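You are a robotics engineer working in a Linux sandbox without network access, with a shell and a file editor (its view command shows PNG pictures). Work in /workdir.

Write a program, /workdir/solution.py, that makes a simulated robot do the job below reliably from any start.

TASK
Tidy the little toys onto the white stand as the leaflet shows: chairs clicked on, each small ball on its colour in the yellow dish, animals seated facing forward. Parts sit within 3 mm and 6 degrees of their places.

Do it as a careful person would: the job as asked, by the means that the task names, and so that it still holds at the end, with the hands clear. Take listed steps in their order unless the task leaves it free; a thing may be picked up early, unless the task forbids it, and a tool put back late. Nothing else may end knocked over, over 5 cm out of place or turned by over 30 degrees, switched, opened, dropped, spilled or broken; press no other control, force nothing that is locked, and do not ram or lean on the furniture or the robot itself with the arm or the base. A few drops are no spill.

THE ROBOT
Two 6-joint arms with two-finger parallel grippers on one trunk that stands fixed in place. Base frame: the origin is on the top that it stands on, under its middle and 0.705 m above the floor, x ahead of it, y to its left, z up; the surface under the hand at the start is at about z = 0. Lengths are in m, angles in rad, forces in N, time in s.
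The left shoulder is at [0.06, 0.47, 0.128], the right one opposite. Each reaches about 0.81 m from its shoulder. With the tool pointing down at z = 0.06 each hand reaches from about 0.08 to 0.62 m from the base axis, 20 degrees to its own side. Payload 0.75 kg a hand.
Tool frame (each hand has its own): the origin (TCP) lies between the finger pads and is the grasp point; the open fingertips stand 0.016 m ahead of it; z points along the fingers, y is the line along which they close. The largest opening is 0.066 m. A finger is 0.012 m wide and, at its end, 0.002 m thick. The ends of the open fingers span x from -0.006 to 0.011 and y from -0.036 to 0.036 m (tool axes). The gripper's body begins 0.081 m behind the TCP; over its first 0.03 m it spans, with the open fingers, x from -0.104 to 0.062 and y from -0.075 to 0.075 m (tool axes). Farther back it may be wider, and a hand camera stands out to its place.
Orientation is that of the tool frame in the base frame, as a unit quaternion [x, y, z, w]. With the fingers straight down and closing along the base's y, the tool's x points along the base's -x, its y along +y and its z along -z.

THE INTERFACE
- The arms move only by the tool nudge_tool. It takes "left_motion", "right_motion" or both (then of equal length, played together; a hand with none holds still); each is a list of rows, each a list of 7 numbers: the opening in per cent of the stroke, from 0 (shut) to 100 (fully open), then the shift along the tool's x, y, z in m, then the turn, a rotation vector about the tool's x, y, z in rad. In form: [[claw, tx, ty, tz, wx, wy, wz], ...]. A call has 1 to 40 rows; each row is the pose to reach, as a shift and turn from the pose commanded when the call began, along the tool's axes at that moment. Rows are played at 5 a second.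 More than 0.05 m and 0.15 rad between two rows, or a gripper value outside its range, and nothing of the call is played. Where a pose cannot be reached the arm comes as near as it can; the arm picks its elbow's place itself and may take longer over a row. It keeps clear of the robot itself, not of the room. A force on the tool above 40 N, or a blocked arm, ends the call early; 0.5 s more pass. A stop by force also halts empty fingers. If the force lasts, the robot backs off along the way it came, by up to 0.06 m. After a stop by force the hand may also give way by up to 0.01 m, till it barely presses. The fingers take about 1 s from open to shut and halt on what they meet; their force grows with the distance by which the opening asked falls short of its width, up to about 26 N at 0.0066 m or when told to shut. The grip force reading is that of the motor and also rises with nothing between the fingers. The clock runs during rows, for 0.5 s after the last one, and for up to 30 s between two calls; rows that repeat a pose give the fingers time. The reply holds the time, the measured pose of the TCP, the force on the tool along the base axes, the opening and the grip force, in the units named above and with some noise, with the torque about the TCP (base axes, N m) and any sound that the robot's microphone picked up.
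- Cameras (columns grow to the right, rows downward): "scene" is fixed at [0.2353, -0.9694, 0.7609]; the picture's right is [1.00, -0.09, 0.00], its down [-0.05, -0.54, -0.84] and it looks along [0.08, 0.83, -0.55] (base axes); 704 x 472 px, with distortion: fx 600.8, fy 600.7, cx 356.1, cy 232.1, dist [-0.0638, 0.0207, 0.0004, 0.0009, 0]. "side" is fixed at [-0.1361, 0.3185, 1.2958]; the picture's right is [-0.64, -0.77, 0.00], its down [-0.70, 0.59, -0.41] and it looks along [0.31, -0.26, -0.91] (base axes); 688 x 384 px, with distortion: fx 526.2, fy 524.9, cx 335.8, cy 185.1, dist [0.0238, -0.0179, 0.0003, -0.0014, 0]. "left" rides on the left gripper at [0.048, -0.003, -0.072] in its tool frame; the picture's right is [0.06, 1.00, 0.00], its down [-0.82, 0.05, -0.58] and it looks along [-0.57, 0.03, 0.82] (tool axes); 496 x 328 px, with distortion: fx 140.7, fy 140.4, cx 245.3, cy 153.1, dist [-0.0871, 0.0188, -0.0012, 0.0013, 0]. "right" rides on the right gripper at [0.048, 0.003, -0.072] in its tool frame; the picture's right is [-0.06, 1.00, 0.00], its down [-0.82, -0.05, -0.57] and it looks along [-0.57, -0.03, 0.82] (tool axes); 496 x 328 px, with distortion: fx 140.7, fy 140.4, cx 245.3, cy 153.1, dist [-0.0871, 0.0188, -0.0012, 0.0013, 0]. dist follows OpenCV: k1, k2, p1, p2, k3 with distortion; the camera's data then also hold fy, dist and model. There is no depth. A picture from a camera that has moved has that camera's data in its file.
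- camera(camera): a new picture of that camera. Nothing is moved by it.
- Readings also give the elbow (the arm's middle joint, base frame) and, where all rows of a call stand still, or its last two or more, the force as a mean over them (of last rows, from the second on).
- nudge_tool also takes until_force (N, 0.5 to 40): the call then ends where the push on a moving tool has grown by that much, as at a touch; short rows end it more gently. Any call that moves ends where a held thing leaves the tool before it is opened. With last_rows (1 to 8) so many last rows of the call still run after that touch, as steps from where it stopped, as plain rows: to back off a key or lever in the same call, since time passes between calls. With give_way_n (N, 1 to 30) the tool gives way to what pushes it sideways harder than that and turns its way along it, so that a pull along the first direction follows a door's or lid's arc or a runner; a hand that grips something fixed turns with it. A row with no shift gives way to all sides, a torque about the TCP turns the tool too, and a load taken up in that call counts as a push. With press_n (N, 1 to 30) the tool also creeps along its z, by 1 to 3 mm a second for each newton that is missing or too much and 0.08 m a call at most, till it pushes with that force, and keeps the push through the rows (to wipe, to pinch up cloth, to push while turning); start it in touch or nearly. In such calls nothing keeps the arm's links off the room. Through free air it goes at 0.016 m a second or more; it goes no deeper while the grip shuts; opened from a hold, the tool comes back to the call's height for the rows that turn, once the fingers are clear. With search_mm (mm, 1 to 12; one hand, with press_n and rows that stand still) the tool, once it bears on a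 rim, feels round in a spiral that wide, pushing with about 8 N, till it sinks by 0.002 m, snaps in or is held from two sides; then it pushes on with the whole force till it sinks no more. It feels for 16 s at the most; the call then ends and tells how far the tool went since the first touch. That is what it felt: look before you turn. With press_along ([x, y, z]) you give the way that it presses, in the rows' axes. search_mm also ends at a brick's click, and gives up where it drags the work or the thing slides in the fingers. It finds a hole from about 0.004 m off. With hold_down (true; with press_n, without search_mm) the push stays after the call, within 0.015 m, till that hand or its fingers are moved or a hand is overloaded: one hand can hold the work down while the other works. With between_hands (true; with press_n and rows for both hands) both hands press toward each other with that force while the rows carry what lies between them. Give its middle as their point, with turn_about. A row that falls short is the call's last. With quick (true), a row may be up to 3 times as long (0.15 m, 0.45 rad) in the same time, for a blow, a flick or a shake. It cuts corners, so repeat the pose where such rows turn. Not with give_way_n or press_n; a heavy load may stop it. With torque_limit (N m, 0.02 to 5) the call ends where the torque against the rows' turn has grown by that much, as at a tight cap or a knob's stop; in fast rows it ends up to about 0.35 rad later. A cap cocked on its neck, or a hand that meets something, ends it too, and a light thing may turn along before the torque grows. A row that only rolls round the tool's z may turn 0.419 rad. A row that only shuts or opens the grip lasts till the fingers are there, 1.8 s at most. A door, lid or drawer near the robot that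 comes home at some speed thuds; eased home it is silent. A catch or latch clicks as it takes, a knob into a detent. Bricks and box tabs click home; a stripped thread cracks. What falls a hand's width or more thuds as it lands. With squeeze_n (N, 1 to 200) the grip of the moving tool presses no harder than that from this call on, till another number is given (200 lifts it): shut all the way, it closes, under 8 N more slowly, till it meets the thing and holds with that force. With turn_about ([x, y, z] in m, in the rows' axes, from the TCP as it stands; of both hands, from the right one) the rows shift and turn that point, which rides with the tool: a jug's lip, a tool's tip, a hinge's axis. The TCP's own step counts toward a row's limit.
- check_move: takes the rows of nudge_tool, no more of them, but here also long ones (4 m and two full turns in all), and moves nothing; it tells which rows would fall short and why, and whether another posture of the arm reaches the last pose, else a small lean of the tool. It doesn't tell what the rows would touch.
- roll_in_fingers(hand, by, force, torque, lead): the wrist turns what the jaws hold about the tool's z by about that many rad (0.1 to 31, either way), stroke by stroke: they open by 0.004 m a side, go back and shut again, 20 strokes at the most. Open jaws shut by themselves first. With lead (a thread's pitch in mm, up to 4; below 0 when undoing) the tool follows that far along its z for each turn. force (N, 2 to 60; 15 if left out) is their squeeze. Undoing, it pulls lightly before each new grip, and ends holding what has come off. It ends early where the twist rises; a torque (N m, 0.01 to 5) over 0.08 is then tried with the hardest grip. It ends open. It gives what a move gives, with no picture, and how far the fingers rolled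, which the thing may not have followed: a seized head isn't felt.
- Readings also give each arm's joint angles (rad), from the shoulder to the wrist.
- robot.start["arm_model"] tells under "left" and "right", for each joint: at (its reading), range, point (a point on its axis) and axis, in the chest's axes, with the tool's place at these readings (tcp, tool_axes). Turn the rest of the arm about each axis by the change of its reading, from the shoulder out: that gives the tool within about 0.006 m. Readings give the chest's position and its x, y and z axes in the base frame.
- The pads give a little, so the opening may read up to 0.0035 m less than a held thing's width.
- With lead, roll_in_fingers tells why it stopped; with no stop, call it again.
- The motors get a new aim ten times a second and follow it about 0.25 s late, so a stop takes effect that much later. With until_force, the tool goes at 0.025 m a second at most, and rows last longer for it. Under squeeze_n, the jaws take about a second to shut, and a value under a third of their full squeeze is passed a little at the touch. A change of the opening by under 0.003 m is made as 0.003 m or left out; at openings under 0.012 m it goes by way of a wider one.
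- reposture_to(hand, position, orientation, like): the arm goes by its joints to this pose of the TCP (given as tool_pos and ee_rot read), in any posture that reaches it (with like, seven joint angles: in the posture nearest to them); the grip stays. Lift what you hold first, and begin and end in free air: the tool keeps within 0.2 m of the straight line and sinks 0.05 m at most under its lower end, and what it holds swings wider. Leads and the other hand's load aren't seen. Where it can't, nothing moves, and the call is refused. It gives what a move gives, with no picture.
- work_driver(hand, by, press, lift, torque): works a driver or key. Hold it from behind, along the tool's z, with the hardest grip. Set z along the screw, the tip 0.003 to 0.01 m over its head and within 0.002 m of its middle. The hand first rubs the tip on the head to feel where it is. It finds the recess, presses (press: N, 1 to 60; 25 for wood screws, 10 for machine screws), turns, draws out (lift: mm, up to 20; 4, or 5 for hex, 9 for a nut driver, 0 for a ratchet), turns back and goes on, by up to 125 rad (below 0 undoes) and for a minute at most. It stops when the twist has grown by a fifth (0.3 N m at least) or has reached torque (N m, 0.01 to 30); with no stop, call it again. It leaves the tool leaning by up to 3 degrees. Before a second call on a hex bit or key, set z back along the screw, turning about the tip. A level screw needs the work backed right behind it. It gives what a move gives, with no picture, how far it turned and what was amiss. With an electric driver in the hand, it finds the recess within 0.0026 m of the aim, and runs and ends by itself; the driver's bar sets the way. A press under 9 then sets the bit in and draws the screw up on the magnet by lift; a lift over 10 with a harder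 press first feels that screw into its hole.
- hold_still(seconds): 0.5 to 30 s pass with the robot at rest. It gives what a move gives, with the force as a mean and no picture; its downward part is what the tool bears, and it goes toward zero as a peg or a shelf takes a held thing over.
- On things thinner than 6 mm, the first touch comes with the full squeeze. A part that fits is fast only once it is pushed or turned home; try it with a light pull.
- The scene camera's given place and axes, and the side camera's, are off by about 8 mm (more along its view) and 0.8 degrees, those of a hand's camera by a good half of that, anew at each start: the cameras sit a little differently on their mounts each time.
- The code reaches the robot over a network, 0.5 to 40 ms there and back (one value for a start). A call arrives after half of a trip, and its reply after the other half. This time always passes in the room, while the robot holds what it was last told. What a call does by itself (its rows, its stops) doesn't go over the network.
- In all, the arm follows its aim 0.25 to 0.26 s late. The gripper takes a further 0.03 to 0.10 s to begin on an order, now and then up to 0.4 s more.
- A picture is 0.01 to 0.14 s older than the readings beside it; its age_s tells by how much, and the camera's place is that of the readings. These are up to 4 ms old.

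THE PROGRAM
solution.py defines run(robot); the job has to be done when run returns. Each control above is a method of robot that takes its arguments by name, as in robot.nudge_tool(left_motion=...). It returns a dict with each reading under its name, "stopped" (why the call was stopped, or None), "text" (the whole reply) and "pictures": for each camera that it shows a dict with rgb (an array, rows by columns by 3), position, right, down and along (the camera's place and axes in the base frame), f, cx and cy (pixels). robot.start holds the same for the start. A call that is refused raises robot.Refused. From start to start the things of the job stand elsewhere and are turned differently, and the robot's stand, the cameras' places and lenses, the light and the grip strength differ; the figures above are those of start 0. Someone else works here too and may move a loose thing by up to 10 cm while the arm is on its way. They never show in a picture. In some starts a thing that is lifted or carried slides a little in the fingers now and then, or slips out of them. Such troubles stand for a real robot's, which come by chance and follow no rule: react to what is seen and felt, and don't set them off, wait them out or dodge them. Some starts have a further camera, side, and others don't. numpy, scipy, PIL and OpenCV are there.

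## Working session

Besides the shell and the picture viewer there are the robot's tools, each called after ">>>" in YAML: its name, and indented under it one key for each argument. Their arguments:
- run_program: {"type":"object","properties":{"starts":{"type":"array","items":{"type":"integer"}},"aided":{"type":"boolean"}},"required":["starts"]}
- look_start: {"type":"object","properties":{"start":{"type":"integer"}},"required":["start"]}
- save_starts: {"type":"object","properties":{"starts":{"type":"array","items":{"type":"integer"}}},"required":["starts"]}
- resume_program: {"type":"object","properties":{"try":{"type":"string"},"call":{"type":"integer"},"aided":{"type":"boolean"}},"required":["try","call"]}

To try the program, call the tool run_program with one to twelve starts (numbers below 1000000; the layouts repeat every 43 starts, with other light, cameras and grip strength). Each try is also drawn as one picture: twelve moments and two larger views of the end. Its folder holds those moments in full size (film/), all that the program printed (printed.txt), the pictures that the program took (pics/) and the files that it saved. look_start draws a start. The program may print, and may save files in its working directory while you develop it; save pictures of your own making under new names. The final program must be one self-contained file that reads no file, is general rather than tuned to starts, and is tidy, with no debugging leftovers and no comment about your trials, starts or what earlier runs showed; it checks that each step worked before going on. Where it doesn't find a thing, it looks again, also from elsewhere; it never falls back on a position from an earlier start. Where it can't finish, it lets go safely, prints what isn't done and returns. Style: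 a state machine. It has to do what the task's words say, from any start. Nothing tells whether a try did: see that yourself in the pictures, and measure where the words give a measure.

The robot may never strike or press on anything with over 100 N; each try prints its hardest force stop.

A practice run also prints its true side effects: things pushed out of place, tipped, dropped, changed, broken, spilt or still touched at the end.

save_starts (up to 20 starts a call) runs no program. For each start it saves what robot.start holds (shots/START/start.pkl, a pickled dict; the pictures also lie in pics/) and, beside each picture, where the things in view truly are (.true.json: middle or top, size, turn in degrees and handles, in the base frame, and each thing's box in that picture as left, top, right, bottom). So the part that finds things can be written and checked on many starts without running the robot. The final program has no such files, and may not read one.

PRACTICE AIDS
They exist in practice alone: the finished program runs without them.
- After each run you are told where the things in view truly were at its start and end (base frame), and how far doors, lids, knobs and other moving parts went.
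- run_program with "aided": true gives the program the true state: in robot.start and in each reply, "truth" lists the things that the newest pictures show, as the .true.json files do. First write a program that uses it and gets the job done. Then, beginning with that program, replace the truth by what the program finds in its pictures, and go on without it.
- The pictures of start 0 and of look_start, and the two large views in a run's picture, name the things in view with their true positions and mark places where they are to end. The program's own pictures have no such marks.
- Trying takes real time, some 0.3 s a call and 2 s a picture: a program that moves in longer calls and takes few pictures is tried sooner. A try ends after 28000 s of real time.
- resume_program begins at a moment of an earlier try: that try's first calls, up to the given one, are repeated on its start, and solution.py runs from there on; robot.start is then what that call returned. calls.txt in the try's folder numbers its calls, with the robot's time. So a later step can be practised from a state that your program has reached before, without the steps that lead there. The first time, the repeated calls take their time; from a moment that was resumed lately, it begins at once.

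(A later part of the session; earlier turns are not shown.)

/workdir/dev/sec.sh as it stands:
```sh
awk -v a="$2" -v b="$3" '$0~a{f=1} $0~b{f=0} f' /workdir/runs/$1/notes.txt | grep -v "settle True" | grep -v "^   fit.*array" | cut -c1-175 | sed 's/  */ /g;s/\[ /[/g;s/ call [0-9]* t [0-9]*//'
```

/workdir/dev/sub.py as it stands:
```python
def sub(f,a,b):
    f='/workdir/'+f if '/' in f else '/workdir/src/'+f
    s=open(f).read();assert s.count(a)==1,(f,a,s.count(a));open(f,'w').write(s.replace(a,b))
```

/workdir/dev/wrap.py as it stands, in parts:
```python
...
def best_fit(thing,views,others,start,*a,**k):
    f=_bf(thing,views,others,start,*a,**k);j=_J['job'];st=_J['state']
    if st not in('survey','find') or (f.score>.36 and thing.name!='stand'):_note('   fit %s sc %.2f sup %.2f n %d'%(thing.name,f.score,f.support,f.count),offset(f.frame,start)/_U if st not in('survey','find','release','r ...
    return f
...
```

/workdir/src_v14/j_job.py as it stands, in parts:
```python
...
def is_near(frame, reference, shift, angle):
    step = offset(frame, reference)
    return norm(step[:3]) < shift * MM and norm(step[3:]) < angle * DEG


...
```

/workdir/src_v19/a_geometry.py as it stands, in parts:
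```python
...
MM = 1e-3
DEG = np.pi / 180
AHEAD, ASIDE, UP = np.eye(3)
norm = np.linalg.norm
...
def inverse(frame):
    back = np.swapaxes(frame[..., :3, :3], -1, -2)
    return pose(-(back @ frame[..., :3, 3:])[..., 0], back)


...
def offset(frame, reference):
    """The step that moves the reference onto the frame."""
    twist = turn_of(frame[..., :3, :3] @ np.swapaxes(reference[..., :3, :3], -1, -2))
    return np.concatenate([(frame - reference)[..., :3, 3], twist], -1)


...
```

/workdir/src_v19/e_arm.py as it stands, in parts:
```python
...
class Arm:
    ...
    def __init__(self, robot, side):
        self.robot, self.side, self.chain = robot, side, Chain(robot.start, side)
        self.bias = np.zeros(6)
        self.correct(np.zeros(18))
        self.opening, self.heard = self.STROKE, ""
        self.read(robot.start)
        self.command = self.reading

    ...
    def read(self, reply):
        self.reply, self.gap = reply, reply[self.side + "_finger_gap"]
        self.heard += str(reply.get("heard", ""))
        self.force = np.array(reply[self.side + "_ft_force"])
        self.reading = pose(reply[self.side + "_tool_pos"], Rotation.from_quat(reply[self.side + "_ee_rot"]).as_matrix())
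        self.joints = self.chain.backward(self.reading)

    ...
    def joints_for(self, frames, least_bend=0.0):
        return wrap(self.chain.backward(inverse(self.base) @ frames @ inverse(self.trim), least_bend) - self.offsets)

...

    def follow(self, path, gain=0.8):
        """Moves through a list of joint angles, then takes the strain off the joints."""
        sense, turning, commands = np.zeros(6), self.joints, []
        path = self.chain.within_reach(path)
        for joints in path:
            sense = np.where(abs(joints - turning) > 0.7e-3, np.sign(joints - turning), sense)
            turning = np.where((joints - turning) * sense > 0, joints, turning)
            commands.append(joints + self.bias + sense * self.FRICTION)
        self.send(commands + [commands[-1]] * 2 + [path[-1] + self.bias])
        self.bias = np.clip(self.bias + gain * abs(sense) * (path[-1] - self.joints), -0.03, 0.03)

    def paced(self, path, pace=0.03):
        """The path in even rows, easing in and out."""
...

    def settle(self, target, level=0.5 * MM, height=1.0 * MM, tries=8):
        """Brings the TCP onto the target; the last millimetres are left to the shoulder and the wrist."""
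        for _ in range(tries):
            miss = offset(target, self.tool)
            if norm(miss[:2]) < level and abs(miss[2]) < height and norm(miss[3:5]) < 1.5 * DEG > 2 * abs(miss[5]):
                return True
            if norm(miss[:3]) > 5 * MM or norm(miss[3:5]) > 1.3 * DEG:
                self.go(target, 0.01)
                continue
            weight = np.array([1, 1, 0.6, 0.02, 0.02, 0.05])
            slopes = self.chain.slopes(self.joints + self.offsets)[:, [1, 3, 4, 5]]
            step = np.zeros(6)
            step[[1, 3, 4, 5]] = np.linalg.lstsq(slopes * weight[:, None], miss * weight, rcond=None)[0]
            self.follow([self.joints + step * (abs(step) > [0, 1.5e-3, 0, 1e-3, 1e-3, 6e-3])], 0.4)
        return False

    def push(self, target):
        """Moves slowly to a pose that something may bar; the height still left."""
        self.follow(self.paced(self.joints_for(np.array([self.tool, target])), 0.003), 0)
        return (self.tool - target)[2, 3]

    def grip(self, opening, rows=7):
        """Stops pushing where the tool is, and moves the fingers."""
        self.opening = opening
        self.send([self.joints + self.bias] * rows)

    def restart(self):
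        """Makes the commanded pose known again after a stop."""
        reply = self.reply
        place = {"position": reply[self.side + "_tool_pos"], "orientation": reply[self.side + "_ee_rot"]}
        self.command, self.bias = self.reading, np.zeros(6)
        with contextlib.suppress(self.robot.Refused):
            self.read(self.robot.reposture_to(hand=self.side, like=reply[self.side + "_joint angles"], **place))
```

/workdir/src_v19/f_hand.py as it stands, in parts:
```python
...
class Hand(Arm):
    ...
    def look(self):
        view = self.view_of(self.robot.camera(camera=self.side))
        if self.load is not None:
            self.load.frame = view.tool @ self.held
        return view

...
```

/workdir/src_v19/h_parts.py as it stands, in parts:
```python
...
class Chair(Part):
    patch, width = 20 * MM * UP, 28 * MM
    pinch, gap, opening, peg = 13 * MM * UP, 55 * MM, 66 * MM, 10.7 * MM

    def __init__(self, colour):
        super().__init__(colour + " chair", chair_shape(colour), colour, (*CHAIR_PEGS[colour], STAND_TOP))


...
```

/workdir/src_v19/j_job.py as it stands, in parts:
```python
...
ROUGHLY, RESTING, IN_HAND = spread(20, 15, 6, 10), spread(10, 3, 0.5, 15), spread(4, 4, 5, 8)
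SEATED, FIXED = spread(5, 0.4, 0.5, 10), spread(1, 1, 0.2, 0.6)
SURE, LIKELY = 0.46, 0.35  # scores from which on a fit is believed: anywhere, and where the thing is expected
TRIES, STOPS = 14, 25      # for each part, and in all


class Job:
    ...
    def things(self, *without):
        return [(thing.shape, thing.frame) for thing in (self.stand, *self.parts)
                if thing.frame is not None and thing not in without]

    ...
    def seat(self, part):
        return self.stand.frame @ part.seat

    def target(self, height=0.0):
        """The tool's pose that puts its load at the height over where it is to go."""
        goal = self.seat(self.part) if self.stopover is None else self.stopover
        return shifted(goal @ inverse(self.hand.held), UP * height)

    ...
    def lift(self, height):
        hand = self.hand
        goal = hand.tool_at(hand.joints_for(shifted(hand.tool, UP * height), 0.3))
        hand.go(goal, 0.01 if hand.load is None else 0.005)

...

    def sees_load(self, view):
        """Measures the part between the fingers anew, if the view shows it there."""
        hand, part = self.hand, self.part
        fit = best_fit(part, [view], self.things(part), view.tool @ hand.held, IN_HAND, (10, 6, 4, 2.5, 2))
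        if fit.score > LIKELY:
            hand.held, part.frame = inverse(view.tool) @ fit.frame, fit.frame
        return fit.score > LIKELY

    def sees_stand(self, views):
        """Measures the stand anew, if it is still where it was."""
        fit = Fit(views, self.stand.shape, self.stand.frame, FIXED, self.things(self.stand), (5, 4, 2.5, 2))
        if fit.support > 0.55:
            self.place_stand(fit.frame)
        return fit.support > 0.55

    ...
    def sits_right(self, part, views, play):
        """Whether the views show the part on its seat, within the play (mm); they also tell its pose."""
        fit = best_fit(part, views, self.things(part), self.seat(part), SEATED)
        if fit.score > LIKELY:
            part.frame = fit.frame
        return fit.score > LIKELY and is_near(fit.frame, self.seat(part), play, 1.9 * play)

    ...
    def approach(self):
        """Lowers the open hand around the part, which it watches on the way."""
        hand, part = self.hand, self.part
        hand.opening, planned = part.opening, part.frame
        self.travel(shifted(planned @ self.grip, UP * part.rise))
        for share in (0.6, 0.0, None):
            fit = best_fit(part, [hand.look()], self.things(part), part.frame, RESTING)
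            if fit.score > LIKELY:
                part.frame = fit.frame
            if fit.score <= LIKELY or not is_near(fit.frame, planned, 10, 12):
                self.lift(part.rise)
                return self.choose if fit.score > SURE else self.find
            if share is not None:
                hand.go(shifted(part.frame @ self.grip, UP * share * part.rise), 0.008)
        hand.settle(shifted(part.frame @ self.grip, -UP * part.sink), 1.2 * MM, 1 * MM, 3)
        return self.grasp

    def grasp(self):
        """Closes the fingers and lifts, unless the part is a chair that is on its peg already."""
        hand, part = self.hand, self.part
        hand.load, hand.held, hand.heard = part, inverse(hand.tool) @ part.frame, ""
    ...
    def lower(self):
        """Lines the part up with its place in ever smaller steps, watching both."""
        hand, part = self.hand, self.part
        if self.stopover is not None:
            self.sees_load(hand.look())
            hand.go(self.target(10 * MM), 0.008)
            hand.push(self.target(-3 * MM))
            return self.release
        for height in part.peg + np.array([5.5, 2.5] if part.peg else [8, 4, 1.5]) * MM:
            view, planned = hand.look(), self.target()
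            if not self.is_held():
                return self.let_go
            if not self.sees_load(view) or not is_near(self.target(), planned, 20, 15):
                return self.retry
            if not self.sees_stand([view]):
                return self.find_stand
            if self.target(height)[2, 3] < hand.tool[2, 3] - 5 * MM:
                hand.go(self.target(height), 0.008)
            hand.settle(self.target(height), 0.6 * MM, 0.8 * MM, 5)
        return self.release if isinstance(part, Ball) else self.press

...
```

```bash
cd /workdir && bash dev/sec.sh 019_start2 "^PLAN blue chair" "^PLAN red" | head -40; echo; bash dev/sec.sh 019_start3 "^PLAN blue chair" "^PLAN red" | head -40; echo;  bash dev/sec.sh 019_start1 "^FIND dish" "^PLAN blue ball" | head -50
```

```text
PLAN blue chair right
 grip lean 0 head -50 stopover None
APPROACH blue chair left
 fit blue chair sc 0.77 sup 0.88 n 93 [0.1 -0.1 1. 0.1 -0.2 -0.2] 
 fit blue chair sc 0.74 sup 0.87 n 109 [0.1 0.3 0.2 -0.1 -0. -0.5] 
 fit blue chair sc 0.70 sup 0.85 n 130 [-0.2 -0.1 -0.4 -0. 0. 0.1] 
GRASP blue chair left
 gap 54.6
CARRY blue chair left
 fit blue chair sc 0.80 sup 0.91 n 145 [-0.1 -0.1 -0.6 0.6 0.4 -0.8] 
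LOWER blue chair left
 fit blue chair sc 0.82 sup 0.89 n 142 [0.1 -0.1 0.2 -0.4 -0.5 0.9] EST [-0.3 -1.8 44.2 -0.1 0.3 0.8] TRUE [-1.5 -1.7 42.6] yaw 1 tilt 1
 fit blue chair sc 0.81 sup 0.89 n 152 [-0.1 0. -0.2 0.3 -0. -0.1] EST [-0.4 -0.4 16.2 -0.5 0.4 0.2] TRUE [-0.8 0.4 14.6] yaw 1 tilt 1
 settle False 5 [0.3 -0.2 -0.7 0.7 0.6 0.3]
PRESS blue chair left
 push from [0.3 -0.2 16.5 0.7 0.6 0.3] to [0.8 -0.9 14.4 -0.9 -0.7 -0. ] f [-1.5 2.7 11.8]
RETRY blue chair left
CARRY blue chair left
 fit blue chair sc 0.79 sup 0.87 n 153 [-0. 0.3 0.7 0.8 0.5 -0.2] 
LOWER blue chair left
 fit blue chair sc 0.81 sup 0.89 n 138 [-0.2 0. 0. 0.1 0.3 -0.1] EST [0.8 0.5 49.9 -0.2 -0.1 -0.1] TRUE [-0.8 0.4 48.6] yaw 0 tilt 1
 settle False 5 [-0.5 -0.3 -0.4 -0.2 0.2 -0.1]
 fit blue chair sc 0.80 sup 0.88 n 147 [0.1 0.1 -0.1 0.3 -0.3 -0.6] EST [0.5 -0.4 15.7 0. 0.1 -0.7] TRUE [-0.8 0.4 14.6] yaw 0 tilt 1
PRESS blue chair left
 call 83 HEARD snap STOPPED None
 push from [-0.2 -0.1 17. 0.4 0.1 0.1] to [0.3 -0.1 3.9 -0.1 0.1 -0. ] f [2.7 -2.6 4.5]
RELEASE blue chair left
 fit blue chair sc 0.77 sup 0.87 n 106 EST [0.2 0. -0.2 0.3 0.3 0.8] TRUE [-0.8 0.4 -0.4] yaw 1 tilt 0

PLAN blue chair right
 grip lean 0 head -120 stopover None
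APPROACH blue chair left
 fit blue chair sc 0.82 sup 0.90 n 104 [1.6 -0.5 1.8 0.4 -0.2 -0.9] 
 fit blue chair sc 0.80 sup 0.90 n 118 [0.1 -0.2 0.3 0.2 -0.2 -0.2] 
 fit blue chair sc 0.72 sup 0.82 n 137 [-0. 0.1 0.1 -0. -0. 0.3] 
GRASP blue chair left
 gap 54.2
CARRY blue chair left
 fit blue chair sc 0.78 sup 0.92 n 132 [0. 0.3 -0.1 0.3 0.2 0.4] 
LOWER blue chair left
 fit blue chair sc 0.80 sup 0.91 n 150 [0.2 0.2 -0.2 0.6 -0.3 -0. ] EST [1.2 2.4 48.4 0.4 -1. -0.5] TRUE [-0.2 3.7 47.6] yaw 0 tilt 0
 fit blue chair sc 0.74 sup 0.84 n 134 [0.1 0. -0.1 -0. -0.1 -0.1] EST [0.1 -0.1 15.3 -0.2 0.1 -0.1] TRUE [0.8 0.8 14.6] yaw 0 tilt 1
PRESS blue chair left
 push from [-0.1 -0.4 17.5 -0.2 -0.2 -0.1] to [1.2 -0.7 13.7 -0.9 -0.7 0.3] f [-6.1 5.4 18.4]
RETRY blue chair left
CARRY blue chair left
 fit blue chair sc 0.80 sup 0.89 n 162 [-1.2 0.9 0.4 2.6 3.4 -0.1] 
LOWER blue chair left
 fit blue chair sc 0.82 sup 0.92 n 160 [-0. 0. 0.1 -0.1 0. -0.1] EST [-1.3 0.7 50.6 -0. 0.2 0.4] TRUE [-1.2 0.7 49.6] yaw 0 tilt 1
 settle False 5 [0.5 0.4 -0.4 -0.7 1.1 0. ]
 fit blue chair sc 0.75 sup 0.84 n 153 [0.1 -0.1 -0.2 0.1 -0. 0.1] EST [-0.1 0. 15.6 1.1 0.6 0.2] TRUE [-0.2 0.7 14.6] yaw 0 tilt 2
 settle False 5 [-0. 0.8 -1.3 -0.6 1.1 -0.2]
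PRESS blue chair left
 call 84 HEARD snap STOPPED None
 push from [-0. 0.8 15.9 -0.6 1.1 -0.2] to [0.3 0.2 3.7 -0. -0.2 -0.4] f [-0.9 -1.7 1.6]
RELEASE blue chair left
 fit blue chair sc 0.78 sup 0.88 n 108 EST [-0.2 0.1 -0.4 0.5 -0.1 -1.5] TRUE [0.9 -0.2 -0.4] yaw -1 tilt 0

FIND dish left
 found at [342.5 307.1 11.4] tilt 7 {'centre': [0.337, 0.304, 0.023], 'yaw': -133.0, 'tilt': 6}
PLAN dish left
 grip lean 0 head -40 stopover None
APPROACH dish left
 fit dish sc 0.70 sup 0.81 n 332 [0. -0.2 0.3 -0.8 0. -0.1] 
 fit dish sc 0.69 sup 0.80 n 355 [0.3 0.1 -0.1 -0.2 0.2 -0. ] 
 fit dish sc 0.69 sup 0.77 n 328 [-0.4 0.1 0.2 -0. 0.1 -0. ] 
GRASP dish left
 gap 26.2
CARRY dish left
 fit dish sc 0.67 sup 0.76 n 311 [0.2 -0.5 0. -0.5 0.3 0. ] 
LOWER dish left
 fit dish sc 0.79 sup 0.85 n 349 [-0. -0.1 -0. -0.4 -0.3 0.2] EST [-0.8 1.5 33.1 0.3 0.1 -0.2] TRUE [-1.4 0.8 31.6] yaw 0 tilt 1
 settle False 5 [-1.9 -0. -0.3 0.2 0.5 0.2]
 fit dish sc 0.79 sup 0.84 n 347 [0. 0. 0. 0. 0.1 0.1] EST [-0.2 2. 20.6 0.5 -0.1 0.3] TRUE [-0.5 1.9 19.6] yaw 0 tilt 1
 settle False 5 [-2.5 -2.7 -1.5 0.2 0. -0.2]
PRESS dish left
 push from [-2.5 -2.7 20.3 0.2 0. -0.2] to [-1.8 -3.5 17.7 -1.2 -0.7 -0.6] f [-4.9 1.8 9.5]
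RETRY dish left
CARRY dish left
 fit dish sc 0.82 sup 0.89 n 384 [1.2 1.6 0.6 8.9 -6.5 4.3] 
LOWER dish left
 fit dish sc 0.80 sup 0.85 n 363 [-0. -0. -0. -0.1 -0.1 -0.1] EST [1.6 0.8 35.7 0. -0.2 -0.4] TRUE [2.6 1.1 34.6] yaw 0 tilt 0
 fit dish sc 0.80 sup 0.85 n 365 [0. -0. 0. -0. 0. 0.] EST [-0.2 -0.4 20.6 -0.1 0.2 -0.1] TRUE [0.7 -0. 19.6] yaw 1 tilt 0
 settle False 5 [0.2 -0.3 0.8 0.1 0.1 0. ]
PRESS dish left
 push from [0.2 -0.3 22.6 0.1 0.1 0. ] to [0.2 -0.8 3.9 -0.2 0.1 -0.2] f [5.8 -4.6 10.7]
RELEASE dish left
 fit dish sc 0.84 sup 0.93 n 429 EST [-0.4 -0.1 0.1 0.2 0. 0.7] TRUE [0.7 -0. -0.4] yaw 1 tilt 0
```

```bash
cd /workdir && python - <<'E'
import sys;sys.path.insert(0,'dev')
from sub import sub
# arm
sub('e_arm.py','''        self.opening, self.heard = self.STROKE, ""
''','''        self.opening, self.heard, self.adrift = self.STROKE, "", False
''')
sub('e_arm.py','''    def follow(self, path, gain=0.8):
        """Moves through a list of joint angles, then takes the strain off the joints."""
        sense, turning, commands = np.zeros(6), self.joints, []
''','''    def follow(self, path, gain=0.8):
        """Moves through a list of joint angles, takes the strain off the joints and learns their sag by the gain."""
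        if self.adrift:
            self.restart()
        sense, turning, commands = np.zeros(6), self.joints, []
''')
sub('e_arm.py','''        self.bias = np.clip(self.bias + gain * abs(sense) * (path[-1] - self.joints), -0.03, 0.03)
''','''        self.bias = np.clip(self.bias + np.where(sense, gain, gain > 0) * (path[-1] - self.joints), -0.03, 0.03)
''')
sub('e_arm.py','''    def settle(self, target, level=0.5 * MM, height=1.0 * MM, tries=8):
        """Brings the TCP onto the target; the last millimetres are left to the shoulder and the wrist."""
        for _ in range(tries):
            miss = offset(target, self.tool)
            if norm(miss[:2]) < level and abs(miss[2]) < height and norm(miss[3:5]) < 1.5 * DEG > 2 * abs(miss[5]):
                return True
''','''    def settle(self, target, level, height, tries):
        """Whether the TCP gets onto the target; the last millimetres are left to the shoulder and the wrist."""
        for left in range(tries, -1, -1):
            miss = offset(target, self.tool)
            there = norm(miss[:2]) < level and abs(miss[2]) < height and norm(miss[3:5]) < 1.5 * DEG > 2 * abs(miss[5])
            if there or not left:
                return there
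''')
sub('e_arm.py','''            self.follow([self.joints + step * (abs(step) > [0, 1.5e-3, 0, 1e-3, 1e-3, 6e-3])], 0.4)
        return False
''','''            self.follow([self.joints + step * (abs(step) > [0, 1.5e-3, 0, 1e-3, 1e-3, 6e-3])], 0.4)
''')
sub('e_arm.py','''        """Moves slowly to a pose that something may bar; the height still left."""
        self.follow(self.paced(self.joints_for(np.array([self.tool, target])), 0.003), 0)
        return (self.tool - target)[2, 3]
''','''        """Moves slowly toward a pose that something may bar."""
        self.follow(self.paced(self.joints_for(np.array([self.tool, target])), 0.003), 0)
''')
sub('e_arm.py','''        self.command, self.bias = self.reading, np.zeros(6)
        with contextlib.suppress(self.robot.Refused):
            self.read(self.robot.reposture_to(hand=self.side, like=reply[self.side + "_joint angles"], **place))
''','''        self.command, self.bias, self.adrift = self.reading, np.zeros(6), True
        with contextlib.suppress(self.robot.Refused):
            self.read(self.robot.reposture_to(hand=self.side, like=reply[self.side + "_joint angles"], **place))
            self.adrift = False
''')
# parts
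sub('h_parts.py','''    pinch, gap, opening, peg = 13 * MM * UP, 55 * MM, 66 * MM, 10.7 * MM
''','''    pinch, crosswise = 13 * MM * UP, 0.2
    gap, opening, peg = 55 * MM, 66 * MM, 10.7 * MM
''')
# job
sub('j_job.py','''SURE, LIKELY = 0.46, 0.35  # scores from which on a fit is believed: anywhere, and where the thing is expected
TRIES, STOPS = 14, 25      # for each part, and in all
''','''SURE, LIKELY, HELD = 0.46, 0.35, 0.27  # least scores of a fit: anywhere, where the thing is expected, in the fingers
TRIES, STOPS = 14, 25                  # for each part, and in all
''')
sub('j_job.py','''    def sees_load(self, view):
        """Measures the part between the fingers anew, if the view shows it there."""
        hand, part = self.hand, self.part
        fit = best_fit(part, [view], self.things(part), view.tool @ hand.held, IN_HAND, (10, 6, 4, 2.5, 2))
        if fit.score > LIKELY:
            hand.held, part.frame = inverse(view.tool) @ fit.frame, fit.frame
        return fit.score > LIKELY
''','''    def sees_load(self, view, least=HELD):
        """Measures the part between the fingers anew, if the view shows it there."""
        hand, part = self.hand, self.part
        expected = view.tool @ hand.held
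        fit = best_fit(part, [view], self.things(part), expected, IN_HAND, (10, 6, 4, 2.5, 2), 0.4)
        seen = fit.score > least and is_near(fit.frame, expected, 25, 360)
        if seen:
            hand.held, part.frame = inverse(view.tool) @ fit.frame, fit.frame
        return seen

    def clings(self, view):
        """Whether the part has come up with the open hand."""
        left_behind = best_fit(self.part, [view], self.things(self.part), self.part.frame, RESTING, faith=0.3)
        return left_behind.score < SURE and self.sees_load(view, max(left_behind.score + 0.1, LIKELY))
''')
sub('j_job.py','self.seat(part), SEATED)','self.seat(part), SEATED, faith=0.3)')
sub('j_job.py','part.frame, RESTING)\n            if fit.score > LIKELY:','part.frame, RESTING, faith=0.15)\n            if fit.score > LIKELY:')
sub('j_job.py','''        for height in part.peg + np.array([5.5, 2.5] if part.peg else [8, 4, 1.5]) * MM:
''','''        heights = part.peg + np.array([5.5, 2.5, 2.5, 2.5] if part.peg else [8, 4, 1.5, 1.5, 1.5]) * MM
        for height in heights:
''')
sub('j_job.py','''            hand.settle(self.target(height), 0.6 * MM, 0.8 * MM, 5)
''','''            if hand.settle(self.target(height), 0.6 * MM, 1 * MM, 4) and height == heights[-1]:
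                break
''')
sub('j_job.py','''        self.lift(part.rise)
        if self.stopover is None:
            views = [hand.look()]
            self.sees_stand(views)
            right = self.sits_right(part, views, 2.0)
''','''        self.lift(part.rise)
        view = hand.look()
        if not part.seated and part.tries < TRIES and self.clings(view):
            hand.load, part.tries, self.stopover, self.misses = part, part.tries + 1, None, 0
            hand.grip(0)
            return self.carry
        if self.stopover is None:
            self.sees_stand([view])
            right = self.sits_right(part, [view], 2.0)
''')
E
sed -i "s/_note('   fit %s sc/_note('   fit %s sc/" dev/wrap.py; python build.py dev; cat build.py
```

```text
1716 lines
import glob,sys,re
s=''.join(open(f).read() for f in sorted(glob.glob('/workdir/src/*.py')))
if 'dev' in sys.argv:
    st=re.findall(r'    def (\w+)\(self\):',s[s.index('# -------- states'):])
    s+='\n\n_STATES=%r\n_DROP=%s\n'%(st,sys.argv[2] if len(sys.argv)>2 else '{}')+open('/workdir/dev/wrap.py').read()
open('/workdir/solution.py','w').write(s);compile(s,'solution.py','exec');print(len(s.splitlines()),'lines')
```

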